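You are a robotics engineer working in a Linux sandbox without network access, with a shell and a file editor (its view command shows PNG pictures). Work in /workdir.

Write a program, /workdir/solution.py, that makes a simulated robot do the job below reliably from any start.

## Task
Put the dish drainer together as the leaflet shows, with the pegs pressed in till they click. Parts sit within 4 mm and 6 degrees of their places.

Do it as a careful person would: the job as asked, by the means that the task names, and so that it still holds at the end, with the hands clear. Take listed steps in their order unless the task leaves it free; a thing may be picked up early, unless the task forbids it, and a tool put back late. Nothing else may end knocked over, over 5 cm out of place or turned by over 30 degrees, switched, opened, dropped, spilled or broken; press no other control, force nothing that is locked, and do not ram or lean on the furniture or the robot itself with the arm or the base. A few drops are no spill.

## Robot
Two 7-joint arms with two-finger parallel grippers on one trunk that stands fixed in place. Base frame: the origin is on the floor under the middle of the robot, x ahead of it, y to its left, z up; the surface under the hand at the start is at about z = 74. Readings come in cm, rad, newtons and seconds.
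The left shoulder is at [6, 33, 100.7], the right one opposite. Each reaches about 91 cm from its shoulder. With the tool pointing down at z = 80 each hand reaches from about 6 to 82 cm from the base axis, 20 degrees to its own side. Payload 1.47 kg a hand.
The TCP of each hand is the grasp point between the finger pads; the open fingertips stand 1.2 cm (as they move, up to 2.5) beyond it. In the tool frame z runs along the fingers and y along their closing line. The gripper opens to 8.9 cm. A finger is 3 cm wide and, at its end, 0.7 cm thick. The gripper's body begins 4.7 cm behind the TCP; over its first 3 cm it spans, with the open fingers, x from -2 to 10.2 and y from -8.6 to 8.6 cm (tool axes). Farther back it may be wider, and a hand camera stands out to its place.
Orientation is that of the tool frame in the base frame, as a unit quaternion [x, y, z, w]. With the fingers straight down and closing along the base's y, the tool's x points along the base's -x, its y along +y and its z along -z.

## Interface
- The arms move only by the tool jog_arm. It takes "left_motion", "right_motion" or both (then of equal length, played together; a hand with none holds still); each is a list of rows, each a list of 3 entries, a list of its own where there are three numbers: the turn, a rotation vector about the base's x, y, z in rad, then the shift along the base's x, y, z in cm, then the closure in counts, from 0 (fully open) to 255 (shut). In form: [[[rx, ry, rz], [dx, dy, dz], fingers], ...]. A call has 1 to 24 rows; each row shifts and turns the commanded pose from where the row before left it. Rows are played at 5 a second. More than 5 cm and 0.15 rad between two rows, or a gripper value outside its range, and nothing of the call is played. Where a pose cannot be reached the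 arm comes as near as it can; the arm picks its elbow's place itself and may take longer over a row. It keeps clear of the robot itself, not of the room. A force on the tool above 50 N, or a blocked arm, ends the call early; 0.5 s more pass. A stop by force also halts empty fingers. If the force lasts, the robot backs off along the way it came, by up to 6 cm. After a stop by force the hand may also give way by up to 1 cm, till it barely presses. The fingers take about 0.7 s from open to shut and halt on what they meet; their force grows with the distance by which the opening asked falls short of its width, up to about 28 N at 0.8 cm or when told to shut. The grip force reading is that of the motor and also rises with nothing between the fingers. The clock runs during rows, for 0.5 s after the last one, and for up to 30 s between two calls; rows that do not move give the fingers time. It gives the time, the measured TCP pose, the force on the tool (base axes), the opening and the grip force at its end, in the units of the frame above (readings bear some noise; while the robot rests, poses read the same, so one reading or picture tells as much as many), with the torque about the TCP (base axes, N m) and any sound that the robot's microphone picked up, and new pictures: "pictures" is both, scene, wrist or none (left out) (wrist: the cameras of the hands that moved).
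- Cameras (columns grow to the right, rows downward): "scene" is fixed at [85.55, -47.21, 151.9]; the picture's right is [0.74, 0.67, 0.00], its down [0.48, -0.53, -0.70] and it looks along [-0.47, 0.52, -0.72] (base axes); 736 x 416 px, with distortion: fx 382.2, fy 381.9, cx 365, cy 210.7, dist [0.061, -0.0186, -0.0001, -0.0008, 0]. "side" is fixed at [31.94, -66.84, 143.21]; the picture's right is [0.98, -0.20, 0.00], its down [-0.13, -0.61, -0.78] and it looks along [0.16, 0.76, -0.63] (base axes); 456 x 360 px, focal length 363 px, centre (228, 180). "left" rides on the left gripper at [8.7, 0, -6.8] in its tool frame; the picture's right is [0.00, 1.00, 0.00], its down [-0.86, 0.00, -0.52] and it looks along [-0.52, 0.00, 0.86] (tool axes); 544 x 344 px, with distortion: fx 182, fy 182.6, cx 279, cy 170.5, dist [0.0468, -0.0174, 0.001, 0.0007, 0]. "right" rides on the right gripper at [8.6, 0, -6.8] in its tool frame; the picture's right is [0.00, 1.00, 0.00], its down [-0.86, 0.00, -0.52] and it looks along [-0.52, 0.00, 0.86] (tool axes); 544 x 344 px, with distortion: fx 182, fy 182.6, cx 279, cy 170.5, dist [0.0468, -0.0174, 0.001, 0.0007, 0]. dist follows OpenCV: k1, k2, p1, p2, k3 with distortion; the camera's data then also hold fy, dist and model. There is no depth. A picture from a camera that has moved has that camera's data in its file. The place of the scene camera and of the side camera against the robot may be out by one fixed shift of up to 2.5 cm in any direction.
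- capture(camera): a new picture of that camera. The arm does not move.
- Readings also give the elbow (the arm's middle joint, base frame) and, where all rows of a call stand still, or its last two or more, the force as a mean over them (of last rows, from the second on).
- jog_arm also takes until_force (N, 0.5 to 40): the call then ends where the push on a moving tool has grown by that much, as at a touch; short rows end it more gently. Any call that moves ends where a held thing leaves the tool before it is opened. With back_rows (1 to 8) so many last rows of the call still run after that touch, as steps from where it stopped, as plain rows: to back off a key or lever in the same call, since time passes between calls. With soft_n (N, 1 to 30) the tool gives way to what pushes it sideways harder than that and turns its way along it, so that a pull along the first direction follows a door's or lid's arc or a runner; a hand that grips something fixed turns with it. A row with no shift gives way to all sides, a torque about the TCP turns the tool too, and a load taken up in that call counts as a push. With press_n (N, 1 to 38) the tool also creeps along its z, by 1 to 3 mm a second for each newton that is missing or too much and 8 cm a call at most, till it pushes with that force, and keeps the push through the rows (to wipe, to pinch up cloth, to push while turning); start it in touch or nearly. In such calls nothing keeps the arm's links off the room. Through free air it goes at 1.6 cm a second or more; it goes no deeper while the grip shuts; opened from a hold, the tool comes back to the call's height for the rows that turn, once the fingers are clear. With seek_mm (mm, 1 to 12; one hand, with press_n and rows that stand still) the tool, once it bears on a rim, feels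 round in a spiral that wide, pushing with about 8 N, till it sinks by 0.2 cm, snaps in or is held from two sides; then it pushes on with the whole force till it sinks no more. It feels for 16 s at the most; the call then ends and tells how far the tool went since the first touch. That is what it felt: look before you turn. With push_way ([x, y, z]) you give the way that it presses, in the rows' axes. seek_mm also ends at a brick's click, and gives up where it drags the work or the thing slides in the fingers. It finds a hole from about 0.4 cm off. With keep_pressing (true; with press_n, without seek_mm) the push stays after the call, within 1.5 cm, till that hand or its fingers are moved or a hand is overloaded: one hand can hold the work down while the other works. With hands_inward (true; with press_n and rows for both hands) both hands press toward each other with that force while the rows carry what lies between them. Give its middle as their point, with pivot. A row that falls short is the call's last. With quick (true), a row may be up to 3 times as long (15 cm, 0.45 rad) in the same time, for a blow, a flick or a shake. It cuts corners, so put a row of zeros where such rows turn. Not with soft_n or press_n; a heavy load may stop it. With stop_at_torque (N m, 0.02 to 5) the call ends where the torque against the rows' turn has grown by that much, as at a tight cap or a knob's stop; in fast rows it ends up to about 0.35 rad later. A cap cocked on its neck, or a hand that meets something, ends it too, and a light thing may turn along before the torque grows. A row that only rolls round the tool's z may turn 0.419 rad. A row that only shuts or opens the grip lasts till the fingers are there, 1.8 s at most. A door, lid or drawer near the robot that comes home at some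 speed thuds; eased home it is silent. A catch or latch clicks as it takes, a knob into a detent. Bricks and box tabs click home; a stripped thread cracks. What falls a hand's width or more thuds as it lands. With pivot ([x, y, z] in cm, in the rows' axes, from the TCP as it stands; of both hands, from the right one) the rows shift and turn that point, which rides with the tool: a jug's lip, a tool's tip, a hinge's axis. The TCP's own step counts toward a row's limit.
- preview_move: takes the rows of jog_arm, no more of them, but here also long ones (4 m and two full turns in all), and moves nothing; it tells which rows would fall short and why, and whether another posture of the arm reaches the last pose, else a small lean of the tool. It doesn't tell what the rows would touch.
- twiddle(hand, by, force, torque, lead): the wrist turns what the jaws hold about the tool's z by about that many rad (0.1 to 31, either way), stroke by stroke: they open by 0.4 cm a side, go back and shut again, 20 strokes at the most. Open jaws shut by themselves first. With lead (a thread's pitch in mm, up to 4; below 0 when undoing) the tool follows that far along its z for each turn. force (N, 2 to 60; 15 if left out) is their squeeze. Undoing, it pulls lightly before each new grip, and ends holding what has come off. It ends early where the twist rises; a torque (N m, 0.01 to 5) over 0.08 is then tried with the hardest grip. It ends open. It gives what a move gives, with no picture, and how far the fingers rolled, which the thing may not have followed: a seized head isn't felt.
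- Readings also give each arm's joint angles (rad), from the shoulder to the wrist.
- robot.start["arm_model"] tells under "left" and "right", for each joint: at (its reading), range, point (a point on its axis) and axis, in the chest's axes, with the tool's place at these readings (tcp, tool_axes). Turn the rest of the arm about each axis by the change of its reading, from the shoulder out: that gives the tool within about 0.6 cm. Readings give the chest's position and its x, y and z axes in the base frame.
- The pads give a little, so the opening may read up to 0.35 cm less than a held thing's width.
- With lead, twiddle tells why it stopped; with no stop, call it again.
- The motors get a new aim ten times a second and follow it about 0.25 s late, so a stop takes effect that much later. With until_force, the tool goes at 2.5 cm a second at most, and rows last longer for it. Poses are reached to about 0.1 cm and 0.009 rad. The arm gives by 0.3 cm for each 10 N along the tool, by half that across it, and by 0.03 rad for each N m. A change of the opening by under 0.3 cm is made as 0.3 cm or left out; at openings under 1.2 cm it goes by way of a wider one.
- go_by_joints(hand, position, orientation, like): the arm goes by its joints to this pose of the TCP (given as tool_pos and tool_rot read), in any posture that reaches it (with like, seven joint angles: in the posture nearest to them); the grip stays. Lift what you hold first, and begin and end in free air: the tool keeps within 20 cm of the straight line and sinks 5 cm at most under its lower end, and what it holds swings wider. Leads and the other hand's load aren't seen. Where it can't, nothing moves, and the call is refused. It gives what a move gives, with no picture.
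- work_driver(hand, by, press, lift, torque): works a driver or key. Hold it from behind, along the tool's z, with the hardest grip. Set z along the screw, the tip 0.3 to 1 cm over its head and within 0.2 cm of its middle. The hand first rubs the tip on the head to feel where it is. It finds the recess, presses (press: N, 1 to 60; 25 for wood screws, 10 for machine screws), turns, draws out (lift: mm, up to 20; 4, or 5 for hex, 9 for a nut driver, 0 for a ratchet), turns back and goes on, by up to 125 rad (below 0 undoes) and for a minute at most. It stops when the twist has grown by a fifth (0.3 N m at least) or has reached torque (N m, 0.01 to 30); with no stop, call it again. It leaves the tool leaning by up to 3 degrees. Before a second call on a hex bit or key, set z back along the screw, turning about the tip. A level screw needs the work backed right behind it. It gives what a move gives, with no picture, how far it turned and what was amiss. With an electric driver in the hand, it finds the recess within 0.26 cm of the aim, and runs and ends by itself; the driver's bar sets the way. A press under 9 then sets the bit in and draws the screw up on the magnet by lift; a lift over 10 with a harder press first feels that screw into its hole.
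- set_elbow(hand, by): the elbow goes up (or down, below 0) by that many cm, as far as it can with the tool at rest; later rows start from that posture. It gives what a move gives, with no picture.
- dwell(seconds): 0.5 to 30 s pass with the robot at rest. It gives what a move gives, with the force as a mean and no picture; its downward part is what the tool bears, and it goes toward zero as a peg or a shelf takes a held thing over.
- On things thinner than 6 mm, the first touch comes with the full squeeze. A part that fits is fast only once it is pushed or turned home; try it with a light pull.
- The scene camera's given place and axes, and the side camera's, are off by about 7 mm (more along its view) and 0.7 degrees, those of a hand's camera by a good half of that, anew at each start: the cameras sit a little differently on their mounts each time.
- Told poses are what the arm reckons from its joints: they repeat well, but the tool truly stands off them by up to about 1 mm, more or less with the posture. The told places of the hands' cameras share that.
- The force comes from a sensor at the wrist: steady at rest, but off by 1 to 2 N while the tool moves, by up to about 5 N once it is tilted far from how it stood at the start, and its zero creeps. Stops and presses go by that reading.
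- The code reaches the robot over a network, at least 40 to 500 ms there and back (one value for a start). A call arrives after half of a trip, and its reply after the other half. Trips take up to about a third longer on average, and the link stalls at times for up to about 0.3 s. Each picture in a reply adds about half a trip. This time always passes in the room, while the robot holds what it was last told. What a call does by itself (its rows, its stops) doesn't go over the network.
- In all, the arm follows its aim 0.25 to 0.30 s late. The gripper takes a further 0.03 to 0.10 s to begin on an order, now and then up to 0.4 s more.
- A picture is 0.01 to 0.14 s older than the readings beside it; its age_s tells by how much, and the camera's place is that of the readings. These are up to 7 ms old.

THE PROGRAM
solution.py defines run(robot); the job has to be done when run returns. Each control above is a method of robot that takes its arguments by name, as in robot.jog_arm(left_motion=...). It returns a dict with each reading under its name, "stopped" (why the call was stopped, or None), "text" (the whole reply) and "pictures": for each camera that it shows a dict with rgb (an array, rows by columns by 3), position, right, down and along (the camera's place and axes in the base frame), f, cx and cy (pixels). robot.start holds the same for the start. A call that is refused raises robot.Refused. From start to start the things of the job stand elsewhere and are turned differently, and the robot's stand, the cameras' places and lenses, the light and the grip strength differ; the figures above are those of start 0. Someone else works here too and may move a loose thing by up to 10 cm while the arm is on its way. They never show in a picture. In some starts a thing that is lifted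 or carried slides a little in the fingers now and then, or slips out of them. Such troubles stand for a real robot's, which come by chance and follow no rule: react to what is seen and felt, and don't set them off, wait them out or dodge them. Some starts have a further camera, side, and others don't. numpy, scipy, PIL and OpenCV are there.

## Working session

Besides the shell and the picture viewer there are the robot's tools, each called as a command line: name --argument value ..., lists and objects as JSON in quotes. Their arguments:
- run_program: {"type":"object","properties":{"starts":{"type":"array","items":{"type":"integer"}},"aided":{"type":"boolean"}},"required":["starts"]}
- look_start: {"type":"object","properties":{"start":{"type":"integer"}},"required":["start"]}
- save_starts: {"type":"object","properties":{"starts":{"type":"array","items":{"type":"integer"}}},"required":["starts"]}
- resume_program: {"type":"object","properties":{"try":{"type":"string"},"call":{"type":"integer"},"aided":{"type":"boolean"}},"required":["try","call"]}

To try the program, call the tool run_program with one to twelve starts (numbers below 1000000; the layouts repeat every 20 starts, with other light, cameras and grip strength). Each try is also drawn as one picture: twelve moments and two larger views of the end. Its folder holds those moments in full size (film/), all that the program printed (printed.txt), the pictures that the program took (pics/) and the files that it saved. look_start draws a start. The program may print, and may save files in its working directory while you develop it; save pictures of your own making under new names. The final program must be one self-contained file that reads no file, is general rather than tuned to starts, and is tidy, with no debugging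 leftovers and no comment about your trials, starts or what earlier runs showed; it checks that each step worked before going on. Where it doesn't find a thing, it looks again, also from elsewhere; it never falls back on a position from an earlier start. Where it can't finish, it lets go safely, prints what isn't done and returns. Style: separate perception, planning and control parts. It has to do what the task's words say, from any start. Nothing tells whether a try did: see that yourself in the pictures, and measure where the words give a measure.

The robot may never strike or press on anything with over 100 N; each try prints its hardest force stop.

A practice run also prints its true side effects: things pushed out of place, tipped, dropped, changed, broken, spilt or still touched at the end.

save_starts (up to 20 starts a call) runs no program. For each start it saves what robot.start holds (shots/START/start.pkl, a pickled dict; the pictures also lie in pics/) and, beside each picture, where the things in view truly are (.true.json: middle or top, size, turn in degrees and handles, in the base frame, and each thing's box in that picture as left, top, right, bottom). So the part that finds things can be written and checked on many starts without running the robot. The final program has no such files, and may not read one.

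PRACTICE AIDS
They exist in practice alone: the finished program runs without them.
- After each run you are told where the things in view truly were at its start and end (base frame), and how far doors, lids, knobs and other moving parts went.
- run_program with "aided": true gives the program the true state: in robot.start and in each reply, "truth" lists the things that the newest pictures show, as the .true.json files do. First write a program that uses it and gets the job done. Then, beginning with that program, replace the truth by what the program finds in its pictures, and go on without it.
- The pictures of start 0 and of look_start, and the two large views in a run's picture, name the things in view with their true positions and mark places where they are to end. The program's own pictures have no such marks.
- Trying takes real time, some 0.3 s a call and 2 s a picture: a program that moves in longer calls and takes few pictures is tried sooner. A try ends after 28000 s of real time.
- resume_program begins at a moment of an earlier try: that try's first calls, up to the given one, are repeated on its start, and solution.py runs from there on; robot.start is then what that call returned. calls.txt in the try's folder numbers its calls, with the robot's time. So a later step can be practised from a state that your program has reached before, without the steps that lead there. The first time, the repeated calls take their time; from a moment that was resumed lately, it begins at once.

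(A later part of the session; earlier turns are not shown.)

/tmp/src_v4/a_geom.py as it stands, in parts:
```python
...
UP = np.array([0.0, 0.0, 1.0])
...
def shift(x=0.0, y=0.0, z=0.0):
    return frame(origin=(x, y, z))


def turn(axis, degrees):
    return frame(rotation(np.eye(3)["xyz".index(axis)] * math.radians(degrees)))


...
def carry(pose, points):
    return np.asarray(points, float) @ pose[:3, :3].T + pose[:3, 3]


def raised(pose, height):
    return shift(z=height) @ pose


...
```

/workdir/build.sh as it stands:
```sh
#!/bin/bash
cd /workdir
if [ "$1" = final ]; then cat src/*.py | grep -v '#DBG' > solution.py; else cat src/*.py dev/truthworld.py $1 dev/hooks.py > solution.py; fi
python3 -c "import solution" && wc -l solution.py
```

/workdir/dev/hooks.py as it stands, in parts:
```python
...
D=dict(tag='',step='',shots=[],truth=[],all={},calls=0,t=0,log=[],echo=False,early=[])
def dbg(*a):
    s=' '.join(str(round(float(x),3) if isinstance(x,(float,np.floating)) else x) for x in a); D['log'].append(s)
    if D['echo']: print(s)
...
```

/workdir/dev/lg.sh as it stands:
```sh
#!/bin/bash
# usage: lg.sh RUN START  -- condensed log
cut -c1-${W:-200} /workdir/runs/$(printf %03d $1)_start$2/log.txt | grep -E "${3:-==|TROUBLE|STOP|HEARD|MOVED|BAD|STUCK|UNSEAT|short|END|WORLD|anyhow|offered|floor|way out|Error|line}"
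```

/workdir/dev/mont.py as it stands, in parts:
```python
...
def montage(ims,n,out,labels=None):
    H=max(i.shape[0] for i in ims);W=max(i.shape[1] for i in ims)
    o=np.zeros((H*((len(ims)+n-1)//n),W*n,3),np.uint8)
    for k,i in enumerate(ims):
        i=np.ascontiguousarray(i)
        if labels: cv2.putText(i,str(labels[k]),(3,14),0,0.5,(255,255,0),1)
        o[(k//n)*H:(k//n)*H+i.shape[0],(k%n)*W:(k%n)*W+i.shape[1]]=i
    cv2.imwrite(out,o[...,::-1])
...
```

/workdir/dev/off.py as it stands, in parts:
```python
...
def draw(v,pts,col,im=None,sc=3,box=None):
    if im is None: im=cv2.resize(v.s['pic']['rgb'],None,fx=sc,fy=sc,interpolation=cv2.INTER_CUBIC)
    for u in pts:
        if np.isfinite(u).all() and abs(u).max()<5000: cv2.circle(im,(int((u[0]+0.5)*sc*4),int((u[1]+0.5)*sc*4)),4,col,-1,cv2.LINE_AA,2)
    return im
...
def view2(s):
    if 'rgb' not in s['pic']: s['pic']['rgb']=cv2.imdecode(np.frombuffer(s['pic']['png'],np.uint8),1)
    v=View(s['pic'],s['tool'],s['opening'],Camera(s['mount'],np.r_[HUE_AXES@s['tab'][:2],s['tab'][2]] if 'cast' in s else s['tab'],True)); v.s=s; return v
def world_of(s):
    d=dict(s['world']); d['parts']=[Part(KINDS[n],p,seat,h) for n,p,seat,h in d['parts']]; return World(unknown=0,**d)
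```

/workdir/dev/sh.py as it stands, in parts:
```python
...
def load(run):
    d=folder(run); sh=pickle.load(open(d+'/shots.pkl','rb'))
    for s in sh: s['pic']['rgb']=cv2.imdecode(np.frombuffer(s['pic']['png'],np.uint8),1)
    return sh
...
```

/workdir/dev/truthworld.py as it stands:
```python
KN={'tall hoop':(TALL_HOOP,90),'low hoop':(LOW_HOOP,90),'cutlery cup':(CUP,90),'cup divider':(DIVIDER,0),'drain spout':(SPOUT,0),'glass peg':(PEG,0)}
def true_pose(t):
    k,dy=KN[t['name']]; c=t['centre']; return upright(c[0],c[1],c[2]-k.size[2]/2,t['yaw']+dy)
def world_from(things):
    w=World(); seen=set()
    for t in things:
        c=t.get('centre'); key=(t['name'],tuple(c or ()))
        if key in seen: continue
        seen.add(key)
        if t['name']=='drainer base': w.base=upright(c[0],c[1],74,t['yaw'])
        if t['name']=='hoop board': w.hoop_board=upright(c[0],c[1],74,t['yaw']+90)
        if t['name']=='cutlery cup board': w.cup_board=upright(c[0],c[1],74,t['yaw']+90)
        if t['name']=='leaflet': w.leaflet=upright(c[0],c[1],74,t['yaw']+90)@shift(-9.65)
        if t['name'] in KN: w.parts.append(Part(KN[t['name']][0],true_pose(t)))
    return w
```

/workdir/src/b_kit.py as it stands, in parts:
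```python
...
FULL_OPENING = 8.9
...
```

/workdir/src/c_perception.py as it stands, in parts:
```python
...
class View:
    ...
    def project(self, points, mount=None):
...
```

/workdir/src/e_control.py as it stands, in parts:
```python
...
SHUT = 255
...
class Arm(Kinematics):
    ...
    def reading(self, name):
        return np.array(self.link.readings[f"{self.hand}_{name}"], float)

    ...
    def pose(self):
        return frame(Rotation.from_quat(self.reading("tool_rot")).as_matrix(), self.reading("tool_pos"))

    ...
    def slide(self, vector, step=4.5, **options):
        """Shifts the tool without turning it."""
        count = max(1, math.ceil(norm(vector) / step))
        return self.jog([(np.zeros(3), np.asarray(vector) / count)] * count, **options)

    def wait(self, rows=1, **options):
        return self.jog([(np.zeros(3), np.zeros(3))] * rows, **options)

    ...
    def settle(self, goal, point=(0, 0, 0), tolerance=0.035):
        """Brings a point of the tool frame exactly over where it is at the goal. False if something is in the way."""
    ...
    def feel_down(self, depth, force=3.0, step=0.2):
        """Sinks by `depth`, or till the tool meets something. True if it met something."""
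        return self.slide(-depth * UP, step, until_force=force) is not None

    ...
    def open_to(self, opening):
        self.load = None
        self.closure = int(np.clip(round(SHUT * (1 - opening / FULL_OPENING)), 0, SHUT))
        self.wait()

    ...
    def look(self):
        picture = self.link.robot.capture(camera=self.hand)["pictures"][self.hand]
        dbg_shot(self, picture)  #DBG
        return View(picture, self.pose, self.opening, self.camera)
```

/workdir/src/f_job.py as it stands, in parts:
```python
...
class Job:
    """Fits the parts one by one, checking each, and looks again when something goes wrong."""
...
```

```bash
cd /workdir; W=190 dev/lg.sh 27 20 '==|TROUBLE|STOP|MOVED|BAD|short|END|WORLD|floor|way out|Error|line|FLIP|UNTW|grip' | grep -v straighten | sed -n '/DROP low/,$p' | head -90
```

```text
== DROP low hoop 1 12 [42.42 54.34 94.46]
TROUBLE 5low_hover the low hoop slipped out of the fingers call 593
 anyhow low hoop [(209, 228), (209, 228), (211, 229), (136, 143), (210, 228), (129, 142)] T d=[ 0.88  0.05 -0.97] yaw=89.3 tilt=107/88.3 BAD
 anyhow low hoop [(217, 224), (217, 224), (136, 141), (136, 142), (137, 141), (135, 142)] T d=[-0.96 -0.   -0.85] yaw=90.0 tilt=107/90.2 BAD
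== 5low_ left cost 2.5 lean 0 w 0.6 at [-3.8  0.   0.6] fitting False aside False t 1007.5 call 618
 part see 63 70 [ 0.06  0.04 -0.03] T d=[-1.01 -0.02 -0.84] yaw=89.3 tilt=107/88.8 BAD
 part pre 78 86 [-0.01  0.   -0.  ] T d=[-1.   -0.02 -0.83] yaw=89.3 tilt=107/89.1 BAD
 part at 93 102 [0.   0.02 0.  ] T d=[-1.   -0.04 -0.83] yaw=89.4 tilt=107/89.7 BAD
 floor -0.007 [ 0.3 -0.2  0.1]
 grip 0.95 27.5 [0.3 0.1 0.1]
TROUBLE 5low_at the fingers missed the low hoop call 643
WORLD t 1177.1 11 base T d=[ 0.15 -0.02] yaw=0.4
 anyhow low hoop [(218, 225), (218, 225), (137, 139), (218, 225), (137, 152), (138, 152)] T d=[ 0.91 -0.   -0.88] yaw=82.7 tilt=104/88.1 BAD
== 5low_ left cost 3.3 lean 0 w 0.6 at [3.8 0.  0.6] fitting False aside False t 1210.8 call 736
 part see 67 70 [ 0.04 -0.   -0.01] T d=[ 0.87 -0.03 -0.86] yaw=83.1 tilt=104/87.9 BAD
 part pre 70 85 [-0.02  0.02 -0.  ] T d=[ 0.91 -0.01 -0.86] yaw=83.5 tilt=104/88.2 BAD
 part at 88 100 [-0.02 -0.01 -0.01] T d=[ 0.93  0.   -0.85] yaw=83.6 tilt=104/88.3 BAD
 floor -0.015 [0.  0.1 0.1]
 grip 0.95 27.8 [ 0.1  0.7 -0.1]
TROUBLE 5low_at the fingers missed the low hoop call 762
WORLD t 1376.9 11 base T d=[ 0.16 -0.02] yaw=0.4
 anyhow low hoop [(228, 229), (228, 229), (228, 229), (140, 141), (140, 140), (141, 141)] T d=[-1.01 -0.04 -0.82] yaw=74.9 tilt=102/87.8 BAD
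 anyhow low hoop [(211, 223), (214, 224), (211, 223), (214, 224), (140, 166), (134, 136)] T d=[ 1.02  0.   -0.82] yaw=74.7 tilt=102/87.0 BAD
== 5low_ left cost 4.0 lean 0 w 0.6 at [3.8 0.  0.6] fitting False aside False t 1412.2 call 852
 part see 58 70 [ 0.12  0.01 -0.03] T d=[ 0.9  -0.05 -0.78] yaw=75.2 tilt=102/86.2 BAD
 part pre 70 85 [-0.08  0.1  -0.  ] T d=[ 1.02 -0.02 -0.78] yaw=76.0 tilt=102/86.2 BAD
 part at 82 100 [-0.04 -0.02  0.  ] T d=[ 1.05  0.01 -0.79] yaw=75.2 tilt=102/86.7 BAD
 floor 0.008 [ 0.1  0.1 -0.3]
 grip 0.95 28.1 [ 0.2  0.2 -0.4]
TROUBLE 5low_at the fingers missed the low hoop call 876
WORLD t 1577.3 11 base T d=[ 0.13 -0.02] yaw=0.4
== 5low_ left cost 4.5 lean 15 w 0.6 at [3.8 0.  3.1] fitting False aside False t 1611.6 call 969
 floor -0.023 [ 0.   0.1 -0.2]
 grip 0.61 27.0 [0.4 0.4 0.2]
== hand over to right cost 2.3 fitting True w 0.6 at [0.  0.  6.1] leans 46 95 call 994
  FLIP True 1005 give jog_arm right [41.19, -13.17, 105.5] [-0.34, 0.237, 0.188, 2.103, 1.306, 1.726, 1.965] [-0.291, -0.461, 0.281, 2.95, 2.157, 1.553, 1.855]
  FLIP False 1008 give jog_arm right [45.15, -14.84, 102.45] [-0.319, -0.209, 0.278, 2.936, 2.11, 1.632, 1.632] [-0.389, -0.005, 0.201, 2.541, 1.618, 1.658, 1.796]
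  FLIP True 1011 give jog_arm right [46.96, -5.98, 102.67] [-0.387, -0.009, 0.202, 2.557, 1.627, 1.641, 1.791] [-0.237, 0.014, 0.337, 2.496, 1.85, 1.464, 1.806]
 grip 0.57 26.9 [-0.7 -1.2  1.8]
  UNTWIST right [-0.2  -0.22  0.34  2.55  1.9   1.45  1.98] 0.12
TROUBLE 5low_hover the robot refused a move: it found no way there; nothing moved call 1025
  FLIP False 1026 over jog_arm right [36.6, -22.82, 109.61] [-0.197, -0.222, 0.344, 2.553, 1.901, 1.447, 1.984] [-0.48, -0.576, 0.051, 2.491, 1.042, 1.686, 1.257]
WORLD t 1826.5 11 base T d=[ 0.17 -0.03] yaw=0.4
 held near 0.57 prior T d=[0.34 0.21 0.3 ] yaw=-1.3 tilt=3/0.3 BAD | 14/16 [ 0.01 -0.01 -0.01] [ 0.4 -0. ] | 23/35 [ 0.02 -0.01 -0.01] [ 0.4 -0.1] | 28/34 [ 0.15  0.07 -0.05] [1.2 2.6] -> T 
== 6low_ left cost 0.0 lean 20 w 0.6 at [0.  0.  6.1] fitting True aside False t 1893.3 call 1132
 grip 0.57 26.8 [ 0.   0.2 -0.7]
 held near 0.57 prior T d=[-0.03 -0.04 -0.35] yaw=-1.4 tilt=5/0.3 BAD | 15/18 [-0.05 -0.05  0.01] [-0.8  0.3] | 20/28 [-0.05 -0.05  0.01] [-0.8  0.4] | 23/27 [-0.12  0.01 -0.45] [-2.5 -1.2] 
 held near 0.57 prior T d=[-0.05  0.01 -0.38] yaw=-0.9 tilt=4/0.1 BAD | 15/18 [ 0.    0.01 -0.  ] [-0.1  0.2] | 21/28 [-0.    0.01 -0.  ] [-0.1  0.2] | 25/29 [-0.14  0.05 -0.07] [0.8 2.1] ->
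== 7cup_ right cost 0.0 lean 0 w 5.6 at [0.  0.  7.8] fitting True aside False t 2006.4 call 1213
 grip 5.59 27.8 [-1.2 -0.4  2. ]
== DROP cup 9 12 [38.44 -8.53 96.08]
TROUBLE 7cup_hover the cup slipped out of the fingers call 1241
== 7cup_ right cost 6.1 lean 15 w 0.28 at [4.36 0.6  8.9 ] fitting False aside False t 2096.5 call 1266
 grip 0.27 25.3 [-0.7 -1.1  1.6]
== hand over to left cost 3.6 fitting False w 5.6 at [-2.5   0.    4.75] leans 45 45 call 1290
 grip 5.59 27.5 [-0.5  0.1  0.4]
== hand over to right cost 1.1 fitting True w 5.6 at [0.  0.  7.8] leans 50 50 call 1314
  MOVED cutlery cup [44.2  1.6 90.3] [46.   0.1 92.8] 0.0 40 7cup_give call 1322
 grip 5.59 28.1 [-1.  -1.4  1.8]
  MOVED cutlery cup [36.   0.7 82.8] [36.   0.8 79.6] -165.0 0 7cup_out call 1362
== 8div_ right cost 0.0 lean 0 w 0.3 at [ 0.   0.  10.3] fitting True aside False t 2268.4 call 1363
 grip 0.3 24.6 [-0.3 -0.9  1.8]
== DROP divider 3 12 [ 40.77 -24.17  99.06]
TROUBLE 8div_hover the divider slipped out of the fingers call 1386
== 8div_ right cost 0.0 lean 0 w 0.3 at [ 0.   0.  10.3] fitting True aside False t 2326.4 call 1398
 grip 0.27 25.1 [-0.7 -1.   1.8]
== 9peg_ right cost 0.2 lean 10 w 1.25 at [0.  0.  9.7] fitting True aside False t 2381.9 call 1433
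 grip 1.25 27.7 [-0.3 -1.3  2.1]
== DROP peg 1 10 [ 59.19 -13.27  98.37]
TROUBLE 9peg_hover the peg slipped out of the fingers call 1448
== 9peg_ right cost 0.2 lean 10 w 1.25 at [0.  0.  9.7] fitting True aside False t 2428.1 call 1462
 grip 1.25 27.7 [-0.5 -1.1  2.4]
== 10peg_ right cost 0.0 lean 0 w 1.25 at [0.  0.  9.7] fitting True aside False t 2497.1 call 1506
 grip 1.25 28.4 [-0.5 -1.1  2.3]
== DROP peg 10 12 [48.47  3.53 98.35]
TROUBLE 10peg_hover the peg slipped out of the fingers call 1521
== 10div_ right cost 0.3 lean 0 w 0.3 at [ 0.   0.  10.3] fitting True aside True t 2579.1 call 1559
 grip 0.3 24.9 [-1.  -1.   2.1]
== 9cup_ left cost 0.0 lean 0 w 5.6 at [0.  0.  7.8] fitting True aside True t 2633.8 call 1585
 grip 5.59 28.0 [ 0.4  0.5 -0.7]
== 8low_ left cost 0.2 lean 20 w 0.6 at [0.  0.  6.1] fitting True aside True t 2679.8 call 1605
 grip 0.57 26.7 [ 0.5  0.7 -0.4]
== 7low_ left cost 0.0 lean 20 w 0.6 at [0.  0.  6.1] fitting True aside True t 2721.9 call 1628
 grip 0.57 26.8 [ 0.4  0.4 -0.9]
== 6tal_ left cost 0.2 lean 20 w 0.6 at [0.  0.  9.5] fitting True aside True t 2770.2 call 1658
 grip 0.57 27.0 [ 0.6  0.2 -0.3]
== 5tal_ left cost 0.2 lean 20 w 0.6 at [0.  0.  9.5] fitting True aside True t 2809.8 call 1678
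 grip 0.57 26.7 [ 0.6  0.4 -0.3]
== 4peg_ right cost 1.6 lean 0 w 1.25 at [0.   0.   9.33] fitting False aside True t 2845.4 call 1696
 floor 0.05 [-1.8 -1.7  2.7]
```

```bash
cd /workdir/dev && export OMP_NUM_THREADS=1 && python3 - <<'EOF'
from off import *
sh=load('27.20')
ss=[s for s in sh if 600<s['call']<645 and s['tag'].endswith(('close','see','at'))]
ss=[ss[1],ss[4],ss[-2],ss[-1]]
w=world_of(ss[-1]); p=[p for p in w.parts if p.astray][0]; print(p.pose, [t for t in ss[-1]['truth'] if t['name']=='low hoop'])
ims=[]
for s in ss:
    v=view2(s); ims.append(cv2.resize(draw(v,v.project(carry(p.pose,p.kind.pieces[0])),(255,0,0),sc=3),None,fx=.47,fy=.47,interpolation=cv2.INTER_AREA))
montage(ims,2,'/tmp/a.png')
EOF
```

```text
[[-0.088  0.044 -0.995 45.068]
 [-0.953  0.288  0.097 57.827]
 [ 0.291  0.957  0.016 75.371]
 [ 0.     0.     0.     1.   ]] [{'name': 'low hoop', 'centre': [56.8, 45.7, 78.1], 'size': [0.6, 8.3, 6.4], 'yaw': -96.0, 'tilt': 0, 'foot_top_z': [74.9, 81.3]}, {'name': 'low hoop', 'centre': [42.8, 59.0, 75.1], 'size': [0.6, 8.3, 6.4], 'yaw': 84.0, 'tilt': 107, 'foot_top_z': [73.9, 76.3]}]
```

View /tmp/a.png

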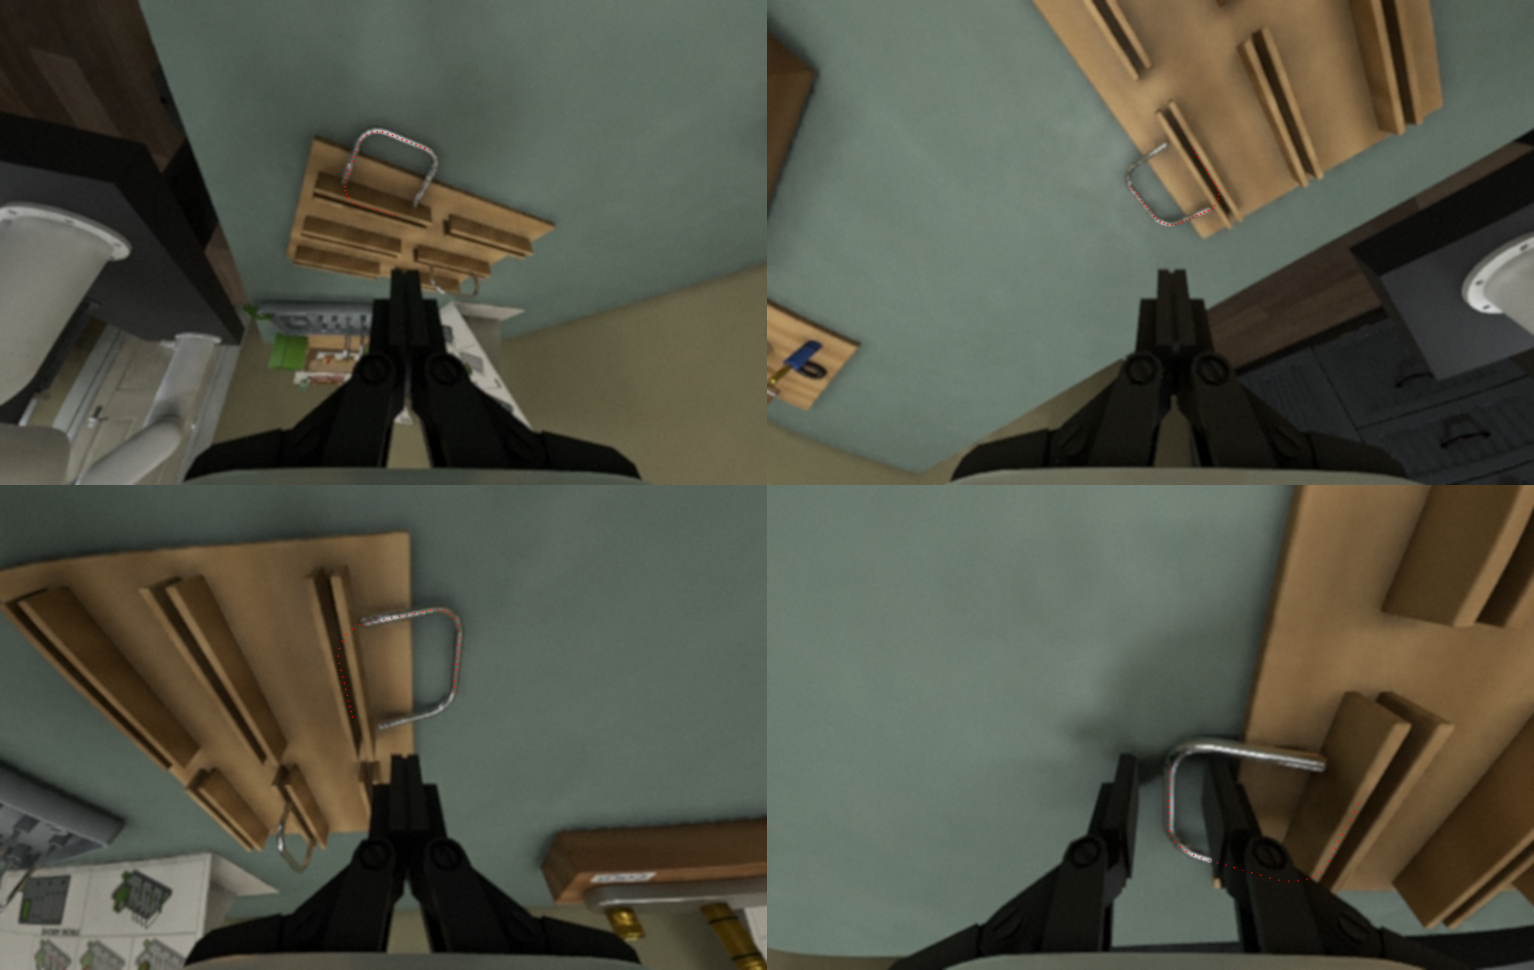

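```bash
cd /workdir && W=170 dev/lg.sh 27 20 '.' | sed -n '/== 4peg_ right cost 1.6/,$p' | grep -E '==|TROUBLE|STOP|MOVED|BAD|END|again|stands.* end' | grep -v straighten | head -50; echo; W=170 dev/lg.sh 27 47 '==|TROUBLE|STOP|MOVED|BAD|short|END|floor|way out|Error|line|FLIP|UNTW|grip|offered' | sed -n '/DROP cup/,$p' | head -100
```

```text
== 4peg_ right cost 1.6 lean 0 w 1.25 at [0.   0.   9.33] fitting False aside True t 2845.4 call 1696
== 4tal_ left cost 0.0 lean 20 w 0.6 at [0.  0.  9.5] fitting True aside False t 2951.7 call 1754
== 5tal_ left cost 0.0 lean 20 w 0.6 at [0.  0.  9.5] fitting True aside False t 3020.3 call 1799
== 6low_ left cost 0.0 lean 20 w 0.6 at [0.  0.  6.1] fitting True aside False t 3068.4 call 1827
== 7low_ left cost 0.0 lean 20 w 0.6 at [0.  0.  6.1] fitting True aside False t 3120.5 call 1861
 held near 0.57 prior T d=[-0.6   0.42  0.88] yaw=-0.5 tilt=4/0.3 BAD | 15/15 [ 0.02  0.07 -0.  ] [ 0.6 -0.1] | 17/25 [ 0.03  0.08 -0.  ] [ 0.7 -0.1] | 21/24 [-0.56  0.33
 held near 0.57 prior T d=[-0.62  0.4   0.88] yaw=0.2 tilt=4/0.3 BAD | 14/15 [0.01 0.   0.01] [ 0.4 -0.2] | 17/25 [0.01 0.   0.01] [ 0.5 -0.2] | 23/32 [-0.41 -0.34 -1.24]
 held near 0.57 prior T d=[-0.52  0.5   0.88] yaw=-0.4 tilt=4/0.1 BAD | 14/15 [0.03 0.06 0.  ] [ 0.6 -0.1] | 19/26 [0.03 0.06 0.  ] [ 0.7 -0.1] | 20/23 [-0.54  0.32  0.34
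 stands low hoop out 8 45 [-0.04  0.06 -0.  ] T d=[-0.92 -0.53 -1.88] yaw=-37.5 tilt=79/0.8 BAD
 stands low hoop again 22 87 [-0.23  0.09  0.36] T d=[-0.79 -0.55 -2.23] yaw=-37.0 tilt=79/2.1 BAD
TROUBLE 7low_again the low hoop isn't in its seat call 1945
== 7low_ left cost 0.0 lean 20 w 0.6 at [0.  0.  6.1] fitting True aside True t 3288.2 call 1971
== 6low_ left cost 9.0 lean 36 w 0.6 at [0.  0.  6.1] fitting False aside False t 3336.0 call 1992
== hand over to right cost 4.1 fitting False w 0.6 at [-3.8   0.    2.27] leans 49 49 call 2016
== hand over to left cost 0.5 fitting True w 0.6 at [0.  0.  6.1] leans 45 45 call 2041
== 7low_ left cost 0.0 lean 20 w 0.6 at [0.  0.  6.1] fitting True aside False t 3511.3 call 2085
== 8cup_ right cost 0.0 lean 0 w 5.6 at [0.  0.  7.8] fitting True aside False t 3561.5 call 2116
  MOVED cutlery cup [36.   0.7 82.7] [36.1  0.7 79.6] -165.0 0 8cup_out call 2154
== 9div_ right cost 0.0 lean 0 w 0.3 at [ 0.   0.  10.3] fitting True aside False t 3629.7 call 2155
== 10peg_ right cost 1.8 lean 0 w 1.25 at [0.   0.   5.07] fitting False aside False t 3698.6 call 2197
== hand over to left cost 0.3 fitting True w 1.25 at [0.  0.  9.7] leans 46 46 call 2223
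== 11peg_ right cost 0.0 lean 0 w 1.25 at [0.  0.  9.7] fitting True aside False t 3839.0 call 2274
 held hover 1.25 prior T d=[-0.37 -0.02 -0.01] yaw=0.0 tilt=0/0.3 BAD 42/47 -> T d=[-0.33 -0.05 -0.04] yaw=0.0 tilt=0/0.2
 stands spout end 197 286 [-0.1  -0.12 -0.16] T d=[ 0.24  0.   -0.03] yaw=0.7 tilt=4/4.0
 stands tall hoop end 110 153 [ 0.08 -0.02 -0.04] T d=[-0.19 -0.15  0.06] yaw=0.2 tilt=0/0.9
 stands tall hoop end 76 92 [-0.05  0.03 -0.12] T d=[0.05 0.08 0.14] yaw=0.5 tilt=0/0.4
 stands peg end 173 188 [ 0.04 -0.05 -0.08] T d=[-0.09  0.16  0.08] yaw=0.0 tilt=0/0.3
 stands tall hoop end 129 152 [-0.02 -0.03 -0.04] T d=[-0.09 -0.07  0.06] yaw=0.5 tilt=0/0.6
 stands tall hoop end 128 150 [ 0.04 -0.03 -0.12] T d=[-0.07 -0.11  0.14] yaw=-0.1 tilt=0/0.3
 stands low hoop end 79 88 [ 0.01 -0.03 -0.16] T d=[-0.06 -0.13  0.18] yaw=-0.5 tilt=0/0.4
 stands low hoop end 87 103 [ 0.01  0.02 -0.16] T d=[-0.04 -0.09  0.18] yaw=0.8 tilt=0/0.5
 stands cup end 174 232 [ 0.03 -0.04 -0.31] T d=[0.06 0.12 0.28] yaw=0.1 tilt=0/1.0
 stands divider end 128 133 [ 0.1  -0.01 -0.03] T d=[-0.08  0.08  0.03] yaw=0.4 tilt=0/0.3
 stands peg end 196 213 [-0.03  0.07 -0.09] T d=[ 0.11 -0.08  0.09] yaw=0.0 tilt=0/0.3
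 stands peg end 203 222 [-0.11 -0.04 -0.1 ] T d=[-0.1  -0.12  0.11] yaw=0.0 tilt=1/0.9
END t 3971.6 calls 2363 pics 635

== DROP cup 2 12 [ 54.81 -28.96  96.47]
TROUBLE 7cup_hover the cup slipped out of the fingers call 902
== 7cup_ right cost 12.6 lean 57 w 0.28 at [-4.36  0.6   8.9 ] fitting False aside False t 1682.7 call 927
 grip 0.29 24.8 [0.6 0.8 0. ]
== hand over to left cost 3.9 fitting False w 5.6 at [0.   0.   4.75] leans 76 76 call 951
 offered 4 211 231 1 0.137 T d=[ 0.11 -0.04 -0.01] yaw=58.4 tilt=104/104.6
 offered 5 264 291 1 0.064 T d=[ 0.1  -0.03  0.  ] yaw=58.9 tilt=104/104.5
 offered 6 278 306 1 0.029 T d=[ 0.1  -0.02 -0.  ] yaw=59.1 tilt=104/104.4
 grip 5.92 27.2 [-1.2 -0.2 -0.7]
TROUBLE 7cup_take the fingers missed the cup call 973
== hand over to left cost 3.9 fitting False w 5.6 at [0.  0.  1.7] leans 75 75 call 973
  MOVED cutlery cup [44.5  1.8 96.2] [44.2  0.5 96. ] -31.0 104 7cup_Rgive call 979
 offered 4 201 226 1 0.149 T d=[ 0.16 -0.06  0.03] yaw=58.8 tilt=104/104.3
 offered 5 253 285 1 0.053 T d=[ 0.16 -0.05  0.01] yaw=58.6 tilt=104/104.5
 offered 6 293 340 1 0.045 T d=[ 0.15 -0.04  0.  ] yaw=58.9 tilt=104/104.4
 grip 5.59 27.9 [-0.6 -0.4 -0.3]
== hand over to right cost 0.5 fitting True w 5.6 at [0.  0.  7.8] leans 90 90 call 998
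  MOVED cutlery cup [44.3  0.5 96. ] [45.9 -0.1 96.8] -180.0 90 7cup_Rgive call 1006
 offered 3 114 129 1 0.202 T d=[-0.   -0.05  0.07] yaw=89.7 tilt=90/90.6
 offered 4 160 179 1 0.131 T d=[-0.07 -0.05  0.1 ] yaw=89.3 tilt=90/90.4
 offered 5 191 220 1 0.05 T d=[-0.06 -0.07  0.11] yaw=89.4 tilt=90/90.3
 grip 5.59 27.6 [ 1.   1.6 -0.3]
  MOVED cutlery cup [35.   9.5 82.6] [35.1  9.4 79.6] 162.0 0 7cup_Rout call 1045
== 8div_ right cost 0.0 lean 0 w 0.3 at [ 0.   0.  10.3] fitting True aside False t 1914.1 call 1046
 grip 0.32 24.6 [0.6 0.2 0.5]
== DROP divider 7 12 [ 39.37 -15.22  99.17]
TROUBLE 8div_hover the divider slipped out of the fingers call 1071
== 8div_ right cost 1.7 lean 0 w 4.76 at [0.  0.  4.4] fitting False aside False t 2009.8 call 1096
 floor 0.034 [0.6 0.3 0.9]
 grip 0.0 1.4 [ 1.6 -0.8 16.8]
TROUBLE 8div_at the fingers missed the divider call 1120
== 8div_ right cost 2.5 lean 1 w 4.76 at [0.  0.  4.4] fitting False aside False t 2245.6 call 1215
 floor 0.023 [-0.1  0.5  1.7]
 grip 0.0 22.1 [ 0.7 -2.  18.6]
TROUBLE 8div_at the fingers missed the divider call 1243
== 8div_ right cost 2.2 lean 0 w 4.76 at [0.  0.  4.4] fitting False aside False t 2476.9 call 1333
 floor 0.01 [0.2 0.2 1.4]
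 grip 0.0 22.1 [ 1.7 -1.  17.1]
TROUBLE 8div_at the fingers missed the divider call 1357
== 8div_ right cost 3.1 lean 1 w 4.76 at [0.  0.  5.6] fitting False aside False t 2699.9 call 1450
 floor 0.02 [-0.4  0.8  1.7]
 grip 0.0 15.6 [ 0.2 -0.8 18.3]
TROUBLE 8div_at the fingers missed the divider call 1475
== 8div_ left cost 3.8 lean 0 w 4.76 at [0. 0. 2.] fitting False aside False t 2937.2 call 1575
 floor 0.003 [-1.8  1.3  2.4]
 grip 4.8 27.4 [-1.  -0.3  7.9]
  STOP 1603 lift stopped in row 4 (left hand): the held thing left the tool; the commanded pose is now the measured one 0.0 7.12 [39.04, -17.88, 78.74] [23.98, -52.02, 10
TROUBLE 8div_lift the divider slipped out of the fingers call 1603
== 8div_ left cost 3.2 lean 0 w 4.76 at [0. 0. 2.] fitting False aside False t 3054.3 call 1632
 floor 0.013 [-1.1  0.7  0.4]
 grip 4.8 27.6 [-1.3  0.5  6.9]
  STOP 1663 lift stopped in row 3 (left hand): the held thing left the tool; the commanded pose is now the measured one 0.0 7.12 [38.73, -17.73, 78.63] [23.99, -52.06, 10
TROUBLE 8div_lift the divider slipped out of the fingers call 1663
== 8div_ right cost 3.0 lean 1 w 4.76 at [0. 0. 2.] fitting False aside False t 3176.1 call 1691
 floor 0.035 [-0.2  0.4  1.5]
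 grip 4.8 27.8 [ 1.4  0.4 10.4]
 held lift 4.8 prior T d=[ 0.01 -0.53  0.07] yaw=0.0 tilt=90/91.0 BAD 46/64 -> T d=[-0.05 -0.29  0.14] yaw=0.0 tilt=90/92.8
== hand over to left cost 0.5 fitting True w 0.3 at [ 0.   0.  10.3] leans 21 71 call 1718
 offered 4 103 124 1 0.137 T d=[-0.03 -0.25  0.06] yaw=-0.5 tilt=68/70.5
 offered 5 136 174 1 0.038 T d=[-0.04 -0.24  0.06] yaw=-0.9 tilt=68/70.4
 offered 6 180 246 4 0.081 T d=[-0.03 -0.25  0.  ] yaw=-1.0 tilt=68/70.7
 grip 0.36 25.1 [-1.2  0.3  0.2]
== 9peg_ right cost 0.2 lean 10 w 1.25 at [0.  0.  9.7] fitting True aside False t 3312.7 call 1764
 grip 1.24 28.6 [0.4 0.6 1.1]
== DROP peg 4 9 [52.77 -0.38 98.32]
TROUBLE 9peg_hover the peg slipped out of the fingers call 1778
 anyhow peg [(349, 400), (328, 402), (336, 398), (324, 400), (346, 399), (325, 404)] T d=[ 0.03 -0.29  0.22] yaw=0.0 tilt=92/93.0 BAD
== 9peg_ right cost 2.1 lean 0 w 1.25 at [0.   0.   5.07] fitting False aside False t 3389.1 call 1807
 grip 1.27 27.8 [0.  0.6 1. ]
== hand over to left cost 0.0 fitting True w 1.25 at [0.  0.  9.7] leans 46 46 call 1830
 offered 4 52 55 1 0.228 T d=[0.03 0.06 0.25] yaw=0.0 tilt=46/46.0
 offered 5 68 82 1 0.119 T d=[0.01 0.07 0.22] yaw=0.0 tilt=46/46.1
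 offered 6 111 128 1 0.289 T d=[-0.01  0.05 -0.07] yaw=0.0 tilt=46/46.4
 grip 1.24 28.1 [-0.9  1.1  0.3]
  FLIP True 1867 near jog_arm right [45.28, 8.12, 93.79] [0.827, -0.36, 0.206, 2.513, -0.867, 1.414, 1.847] [0.703, 0.094, 0.183, 2.262, -1.88, 0.483, 2.206]
== 10peg_ right cost 0.2 lean 10 w 1.25 at [0.  0.  9.7] fitting True aside False t 3537.6 call 1877
  FLIP False 1882 out jog_arm right [39.08, 1.73, 108.6] [0.702, 0.093, 0.182, 2.262, -1.883, 0.478, 2.208] [0.761, -0.471, 0.122, 2.498, -1.152, 0.442, 1.456]
  UNTWIST right [ 0.76 -0.47  0.12  2.5  -1.15  0.44  1.46] 0.157
  UNTWISTED [ 0.8   0.    0.01  1.7  -0.    1.44  0.  ]
 grip 1.24 28.0 [0.2 0.6 1.1]
== DROP peg 5 12 [52.55 -5.24 98.44]
TROUBLE 10peg_hover the peg slipped out of the fingers call 1893
== 10peg_ right cost 1.1 lean 15 w 1.25 at [0. 0. 4.] fitting False aside False t 3612.4 call 1918
 grip 1.36 27.8 [0.  1.  1.1]
== hand over to left cost 0.0 fitting True w 1.25 at [0.  0.  9.7] leans 42 42 call 1942
 offered 4 9 10 1 0.067 T d=[-0.01 -0.04 -0.  ] yaw=0.0 tilt=42/41.8
TROUBLE 10peg_give the peg can't be made out in the right hand call 1954
== hand over to left cost 0.0 fitting True w 1.25 at [0.  0.  9.7] leans 42 42 call 1954
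 offered 4 9 10 1 0.08 T d=[ 0.05 -0.07 -0.  ] yaw=0.0 tilt=42/42.3
TROUBLE 10peg_Rgive the peg can't be made out in the right hand call 1966
== hand over to left cost 0.4 fitting True w 1.25 at [0.  0.  9.7] leans 42 42 call 1966
 offered 4 10 12 1 0.106 T d=[ 0.09 -0.02 -0.02] yaw=0.0 tilt=42/42.2
TROUBLE 10peg_RRgive the peg can't be made out in the right hand call 1982
== hand over to left cost 0.1 fitting True w 1.25 at [0.  0.  9.7] leans 42 42 call 1982
 offered 4 12 12 1 0.109 T d=[ 0.   -0.04  0.06] yaw=0.0 tilt=42/42.0
 offered 5 15 15 1 0.029 T d=[ 0.01 -0.05  0.05] yaw=0.0 tilt=42/41.9
 offered 6 19 19 1 0.038 T d=[-0.01 -0.05  0.03] yaw=0.0 tilt=42/42.0
 grip 1.24 27.9 [-0.7  1.5  1.3]
== 11peg_ right cost 0.0 lean 0 w 1.25 at [0.  0.  9.7] fitting True aside False t 3823.1 call 2035
 grip 1.24 27.8 [-0.6  1.3  1. ]
```

```bash
cd /workdir && for d in runs/0*; do if [ -f $d/log.txt ] && ! grep -q DROP $d/log.txt; then s=$(grep -E 'TROUBLE.*slipped' $d/log.txt | awk '{print $2}' | tr '\n' ' '); [ -n "$s" ] && echo $(basename $d) $s; fi; done; cd dev;  export OMP_NUM_THREADS=1; python3 - <<'EOF'
from off import *
sh=load('27.47')
ss=[s for s in sh if s['tag'].startswith('8div') and s['tag'].endswith(('at','lift')) and s['call']>1100]
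print([(s['tag'],s['call']) for s in ss])
for s in ss: print([ (t['centre'],t['yaw'],t['tilt'],t['foot_top_z']) for t in s['truth'] if 'divider' in t['name']])
ss=[ss[0],ss[1],ss[4],ss[-1]]
montage([cv2.resize(s['pic']['rgb'],None,fx=1.4,fy=1.4) for s in ss],2,'/tmp/a.png')
EOF
```

```text
010_start5 6low_hover
010_start8 1tal_hover 1tal_hover 1tal_lift
011_start8 3div_ride1
013_start6 5low_hover 5low_Rboard
014_start6 3tal_lift 4tal_lift 6low_lift 7cup_lift
017_start29 3tal_lift 8div_hover
022_start128 1tal_hover 8div_lift
022_start23 6low_hover 6low_lift
022_start81 0spo_hover 1tal_lift
022_start89 4tal_hover
025_start146 2tal_lift 5low_hover
025_start44 1tal_hover 4tal_hover 4tal_give 4tal_give
025_start63 2tal_lift 4tal_hover 5low_hover
[('8div_at', 1115), ('8div_at', 1234), ('8div_at', 1352), ('8div_at', 1469), ('8div_at', 1599), ('8div_at', 1659), ('8div_at', 1711), ('8div_lift', 1718)]
[([35.6, -22.7, 75.0], 143.0, 90, [74.9, 75.2])]
[([35.2, -21.9, 75.0], 143.0, 90, [74.9, 75.2])]
[([36.5, -22.1, 75.0], 140.0, 90, [74.9, 75.2])]
[([36.3, -21.2, 75.0], 140.0, 90, [74.9, 75.2])]
[([36.7, -20.7, 75.0], 140.0, 90, [74.9, 75.2])]
[([36.4, -20.5, 75.0], 141.0, 90, [74.9, 75.2])]
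[([36.2, -20.3, 75.0], 142.0, 90, [74.9, 75.2])]
[([36.2, -20.3, 78.1], 142.0, 90, [77.9, 78.3])]
```

View /tmp/a.png

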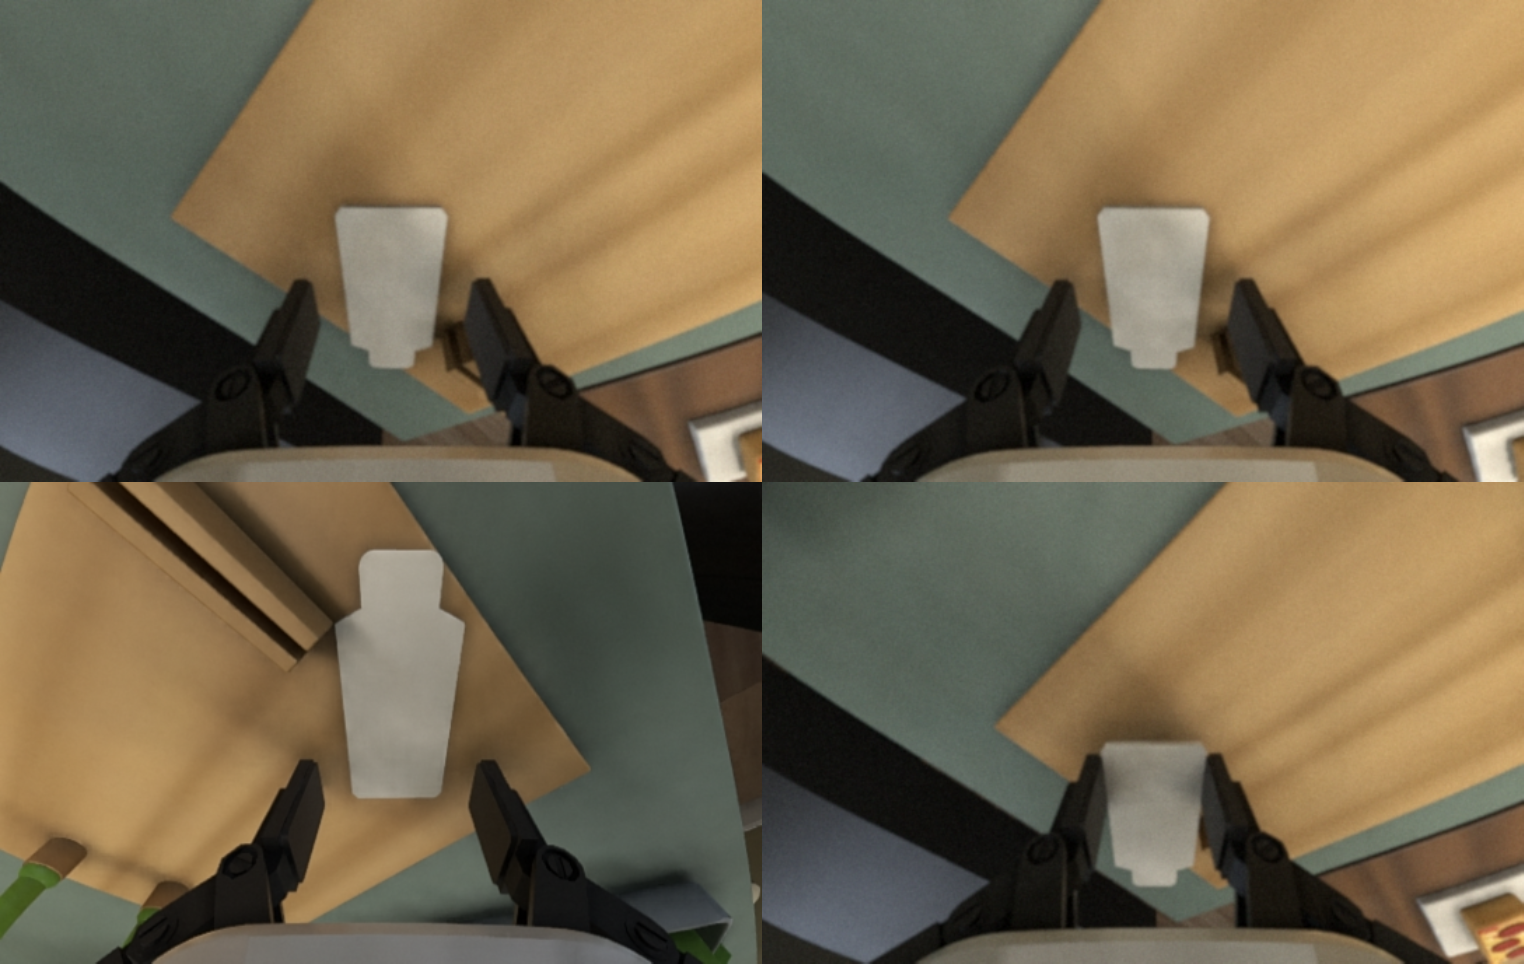

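```bash
cd /workdir && cat > dev/exp6.py <<'EOF'

def run(robot):
    job=Job(robot); D['echo']=True
    arm=job.arms['right']; home=arm.pose
    def truth():
        arm.look(); t=[t for t in D['truth'] if 'divider' in t['name']][0]; return np.array(t['centre']),t['yaw'],t['tilt']
    c0,y0,_=truth(); dbg(c0,y0,home[:3,3],arm.opening)
    def close(op,rows=1):
        goal=int(np.clip(round(SHUT*(1-op/FULL_OPENING)),0,SHUT))
        for k in np.linspace(arm.closure,goal,rows+1)[1:]:
            arm.closure=int(k); arm.wait()
    home=shift(*((c0-home[:3,3])*(1,1,0)))@shift(*(home[:3,0]*1.5))@home
    for spare,short,extra in [(2.4,.3,0),(1.2,.3,0),(1.2,.3,.3),(2.4,.5,0),(1.2,.5,0),(2.4,.2,0),(2.4,.8,0),(2.4,.3,.3),(.8,.3,0),(2.4,4,0),(2.4,4,.4)]:
        c,y,_=truth()
        goal=shift(*c[:2],0)@turn('z',(y-y0+90)%180-90)@shift(*-c0[:2],0)@home
        arm.open_to(4.76+spare); arm.settle(raised(goal,.5))
        arm.feel_down(2.0,step=.1); z=arm.pose[2,3]; f0=arm.reading('contact_force')
        if extra: arm.slide(-extra*UP)
        close(4.76-short); o=arm.opening; f=arm.reading('contact_force'); g=arm.reading('gripper_force')
        if o<4.7: dbg(spare,short,extra,'MISS',z,o,f0,f,g)
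        else:
            arm.slide(3*UP,.7); c1=truth(); o1=arm.opening
            arm.slide((0,4,0)); arm.slide((0,-4,0)); c2=truth()
            dbg(spare,short,extra,z,o,f0,f,g,'lift',o1,round(arm.pose[2,3]-z-(c1[0][2]-75.05),2),c1[2],round(c2[0][2]-c1[0][2],2))
            arm.feel_down(3.2,step=.3)
        arm.open_to(7.2); arm.slide((home[2,3]+1-arm.pose[2,3])*UP)
EOF
./build.sh dev/exp6.py
```

```text
2678 solution.py
```

resume_program --try "027_start47" --call 1116 --aided true

```text
start 47: the program ran to its end; ended at 2255 s after 136 calls; force stops 0; side effects: none; picture: runs/028_start47/film.png
truly, at the start (base frame, cm): drainer base middle [47.1, 9.9, 75.6], turned 162.0 degrees; tall hoop middle [53.9, 51.5, 79.8], turned -103.0 degrees; tall hoop middle [50.4, 36.9, 79.8], turned -103.0 degrees; tall hoop middle [37.3, 47.7, 79.8], turned -103.0 degrees; tall hoop middle [35.6, 40.4, 79.8], turned -103.0 degrees; low hoop middle [52.1, 44.2, 78.1], turned -103.0 degrees; low hoop middle [39.1, 55.0, 78.1], turned -103.0 degrees; cutlery cup middle [56.1, -32.6, 79.6], turned 89.0 degrees; cup divider middle [37.5, -29.2, 80.5], turned -83.0 degrees; drain spout middle [39.0, -9.2, 75.1], turned -2.0 degrees; glass peg middle [56.8, -13.4, 80.8], turned 97.0 degrees; glass peg middle [57.6, -19.8, 80.8], turned 97.0 degrees; glass peg middle [58.3, -26.3, 80.8], turned 97.0 degrees; hoop board middle [44.7, 45.9, 75.6], turned -103.0 degrees; cutlery cup board middle [46.8, -22.6, 75.7], turned -83.0 degrees
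truly, at the end (base frame, cm): drainer base middle [47.1, 9.9, 75.6], turned 162.0 degrees; tall hoop middle [48.8, 6.2, 79.8], turned -18.0 degrees; tall hoop middle [52.2, 5.1, 79.8], turned -18.0 degrees; tall hoop middle [55.8, 3.9, 79.8], turned 162.0 degrees; tall hoop middle [59.0, 2.9, 79.8], turned 162.0 degrees; low hoop middle [45.3, 7.4, 78.1], turned -18.0 degrees; low hoop middle [41.9, 8.5, 78.1], turned 162.0 degrees; cutlery cup middle [35.1, 9.4, 79.6], turned 162.0 degrees; cup divider middle [36.5, -19.6, 75.0], turned 129.0 degrees; drain spout middle [31.8, 20.8, 75.9], turned 162.0 degrees; glass peg middle [58.0, -12.0, 80.8], turned 83.0 degrees; glass peg middle [58.1, -18.4, 80.8], turned 83.0 degrees; glass peg middle [58.3, -24.9, 80.8], turned 54.0 degrees; cutlery cup board middle [47.1, -20.2, 75.7], turned -89.0 degrees; pepperoni pizza slice middle [51.5, -55.0, 76.0], turned -87.0 degrees; hoop board middle [44.5, 45.8, 75.6], turned -104.0 degrees
[ 35.6 -22.7  75. ] 143.0 [ 36.43 -21.73  77.9 ] 7.08
2.4 0.3 0 MISS 76.84 4.63 [0.2 0.3 1.9] [ 0.6  1.1 12.1] 6.6
1.2 0.3 0 MISS 77.11 4.6 [0.5 0.7 1.1] [ 0.6 -0.1  7.5] 5.3
1.2 0.3 0.3 77.13 4.84 [0.  0.2 1. ] [-0.9  0.  10.6] 10.8 lift 4.8 0.06 90 0.0
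2.4 0.5 0 MISS 76.84 4.51 [0.3 0.6 1.4] [ 1.4  0.6 12.9] 9.4
1.2 0.5 0 MISS 77.12 4.44 [0.3 0.5 1.2] [1.3 1.2 7.7] 4.5
  STOP 66  stopped in row 4 (right hand): the held thing left the tool; the commanded pose is now the measured one 6.79 4.56 [24.03, 51.9, 108.04] [36.88, -20.25, 78.86]
2.4 0.2 0 76.83 4.72 [-0.3  0.7  2. ] [ 1.7  0.8 10.3] 4.8 lift 4.56 2.1 90 0.0
2.4 0.8 0 MISS 76.82 4.12 [-0.1  0.7  2.5] [-0.5  0.4 17.3] 4.9
2.4 0.3 0.3 76.82 4.88 [0.  0.6 2.2] [ 0.2 -0.2 15.2] 13.8 lift 4.8 0.48 90 0.0
0.8 0.3 0 MISS 77.17 4.6 [0.5 0.7 1.7] [ 0.7 -0.8  7. ] 4.7
2.4 4 0 MISS 76.82 0.76 [0.2 0.5 2. ] [ 2.4 -3.3 17.9] 2.0
2.4 4 0.4 MISS 76.83 0.76 [0.1 0.4 1.8] [ 0.7 -2.1 27.2] 5.4
END t 2255.1 calls 136 pics 18
```

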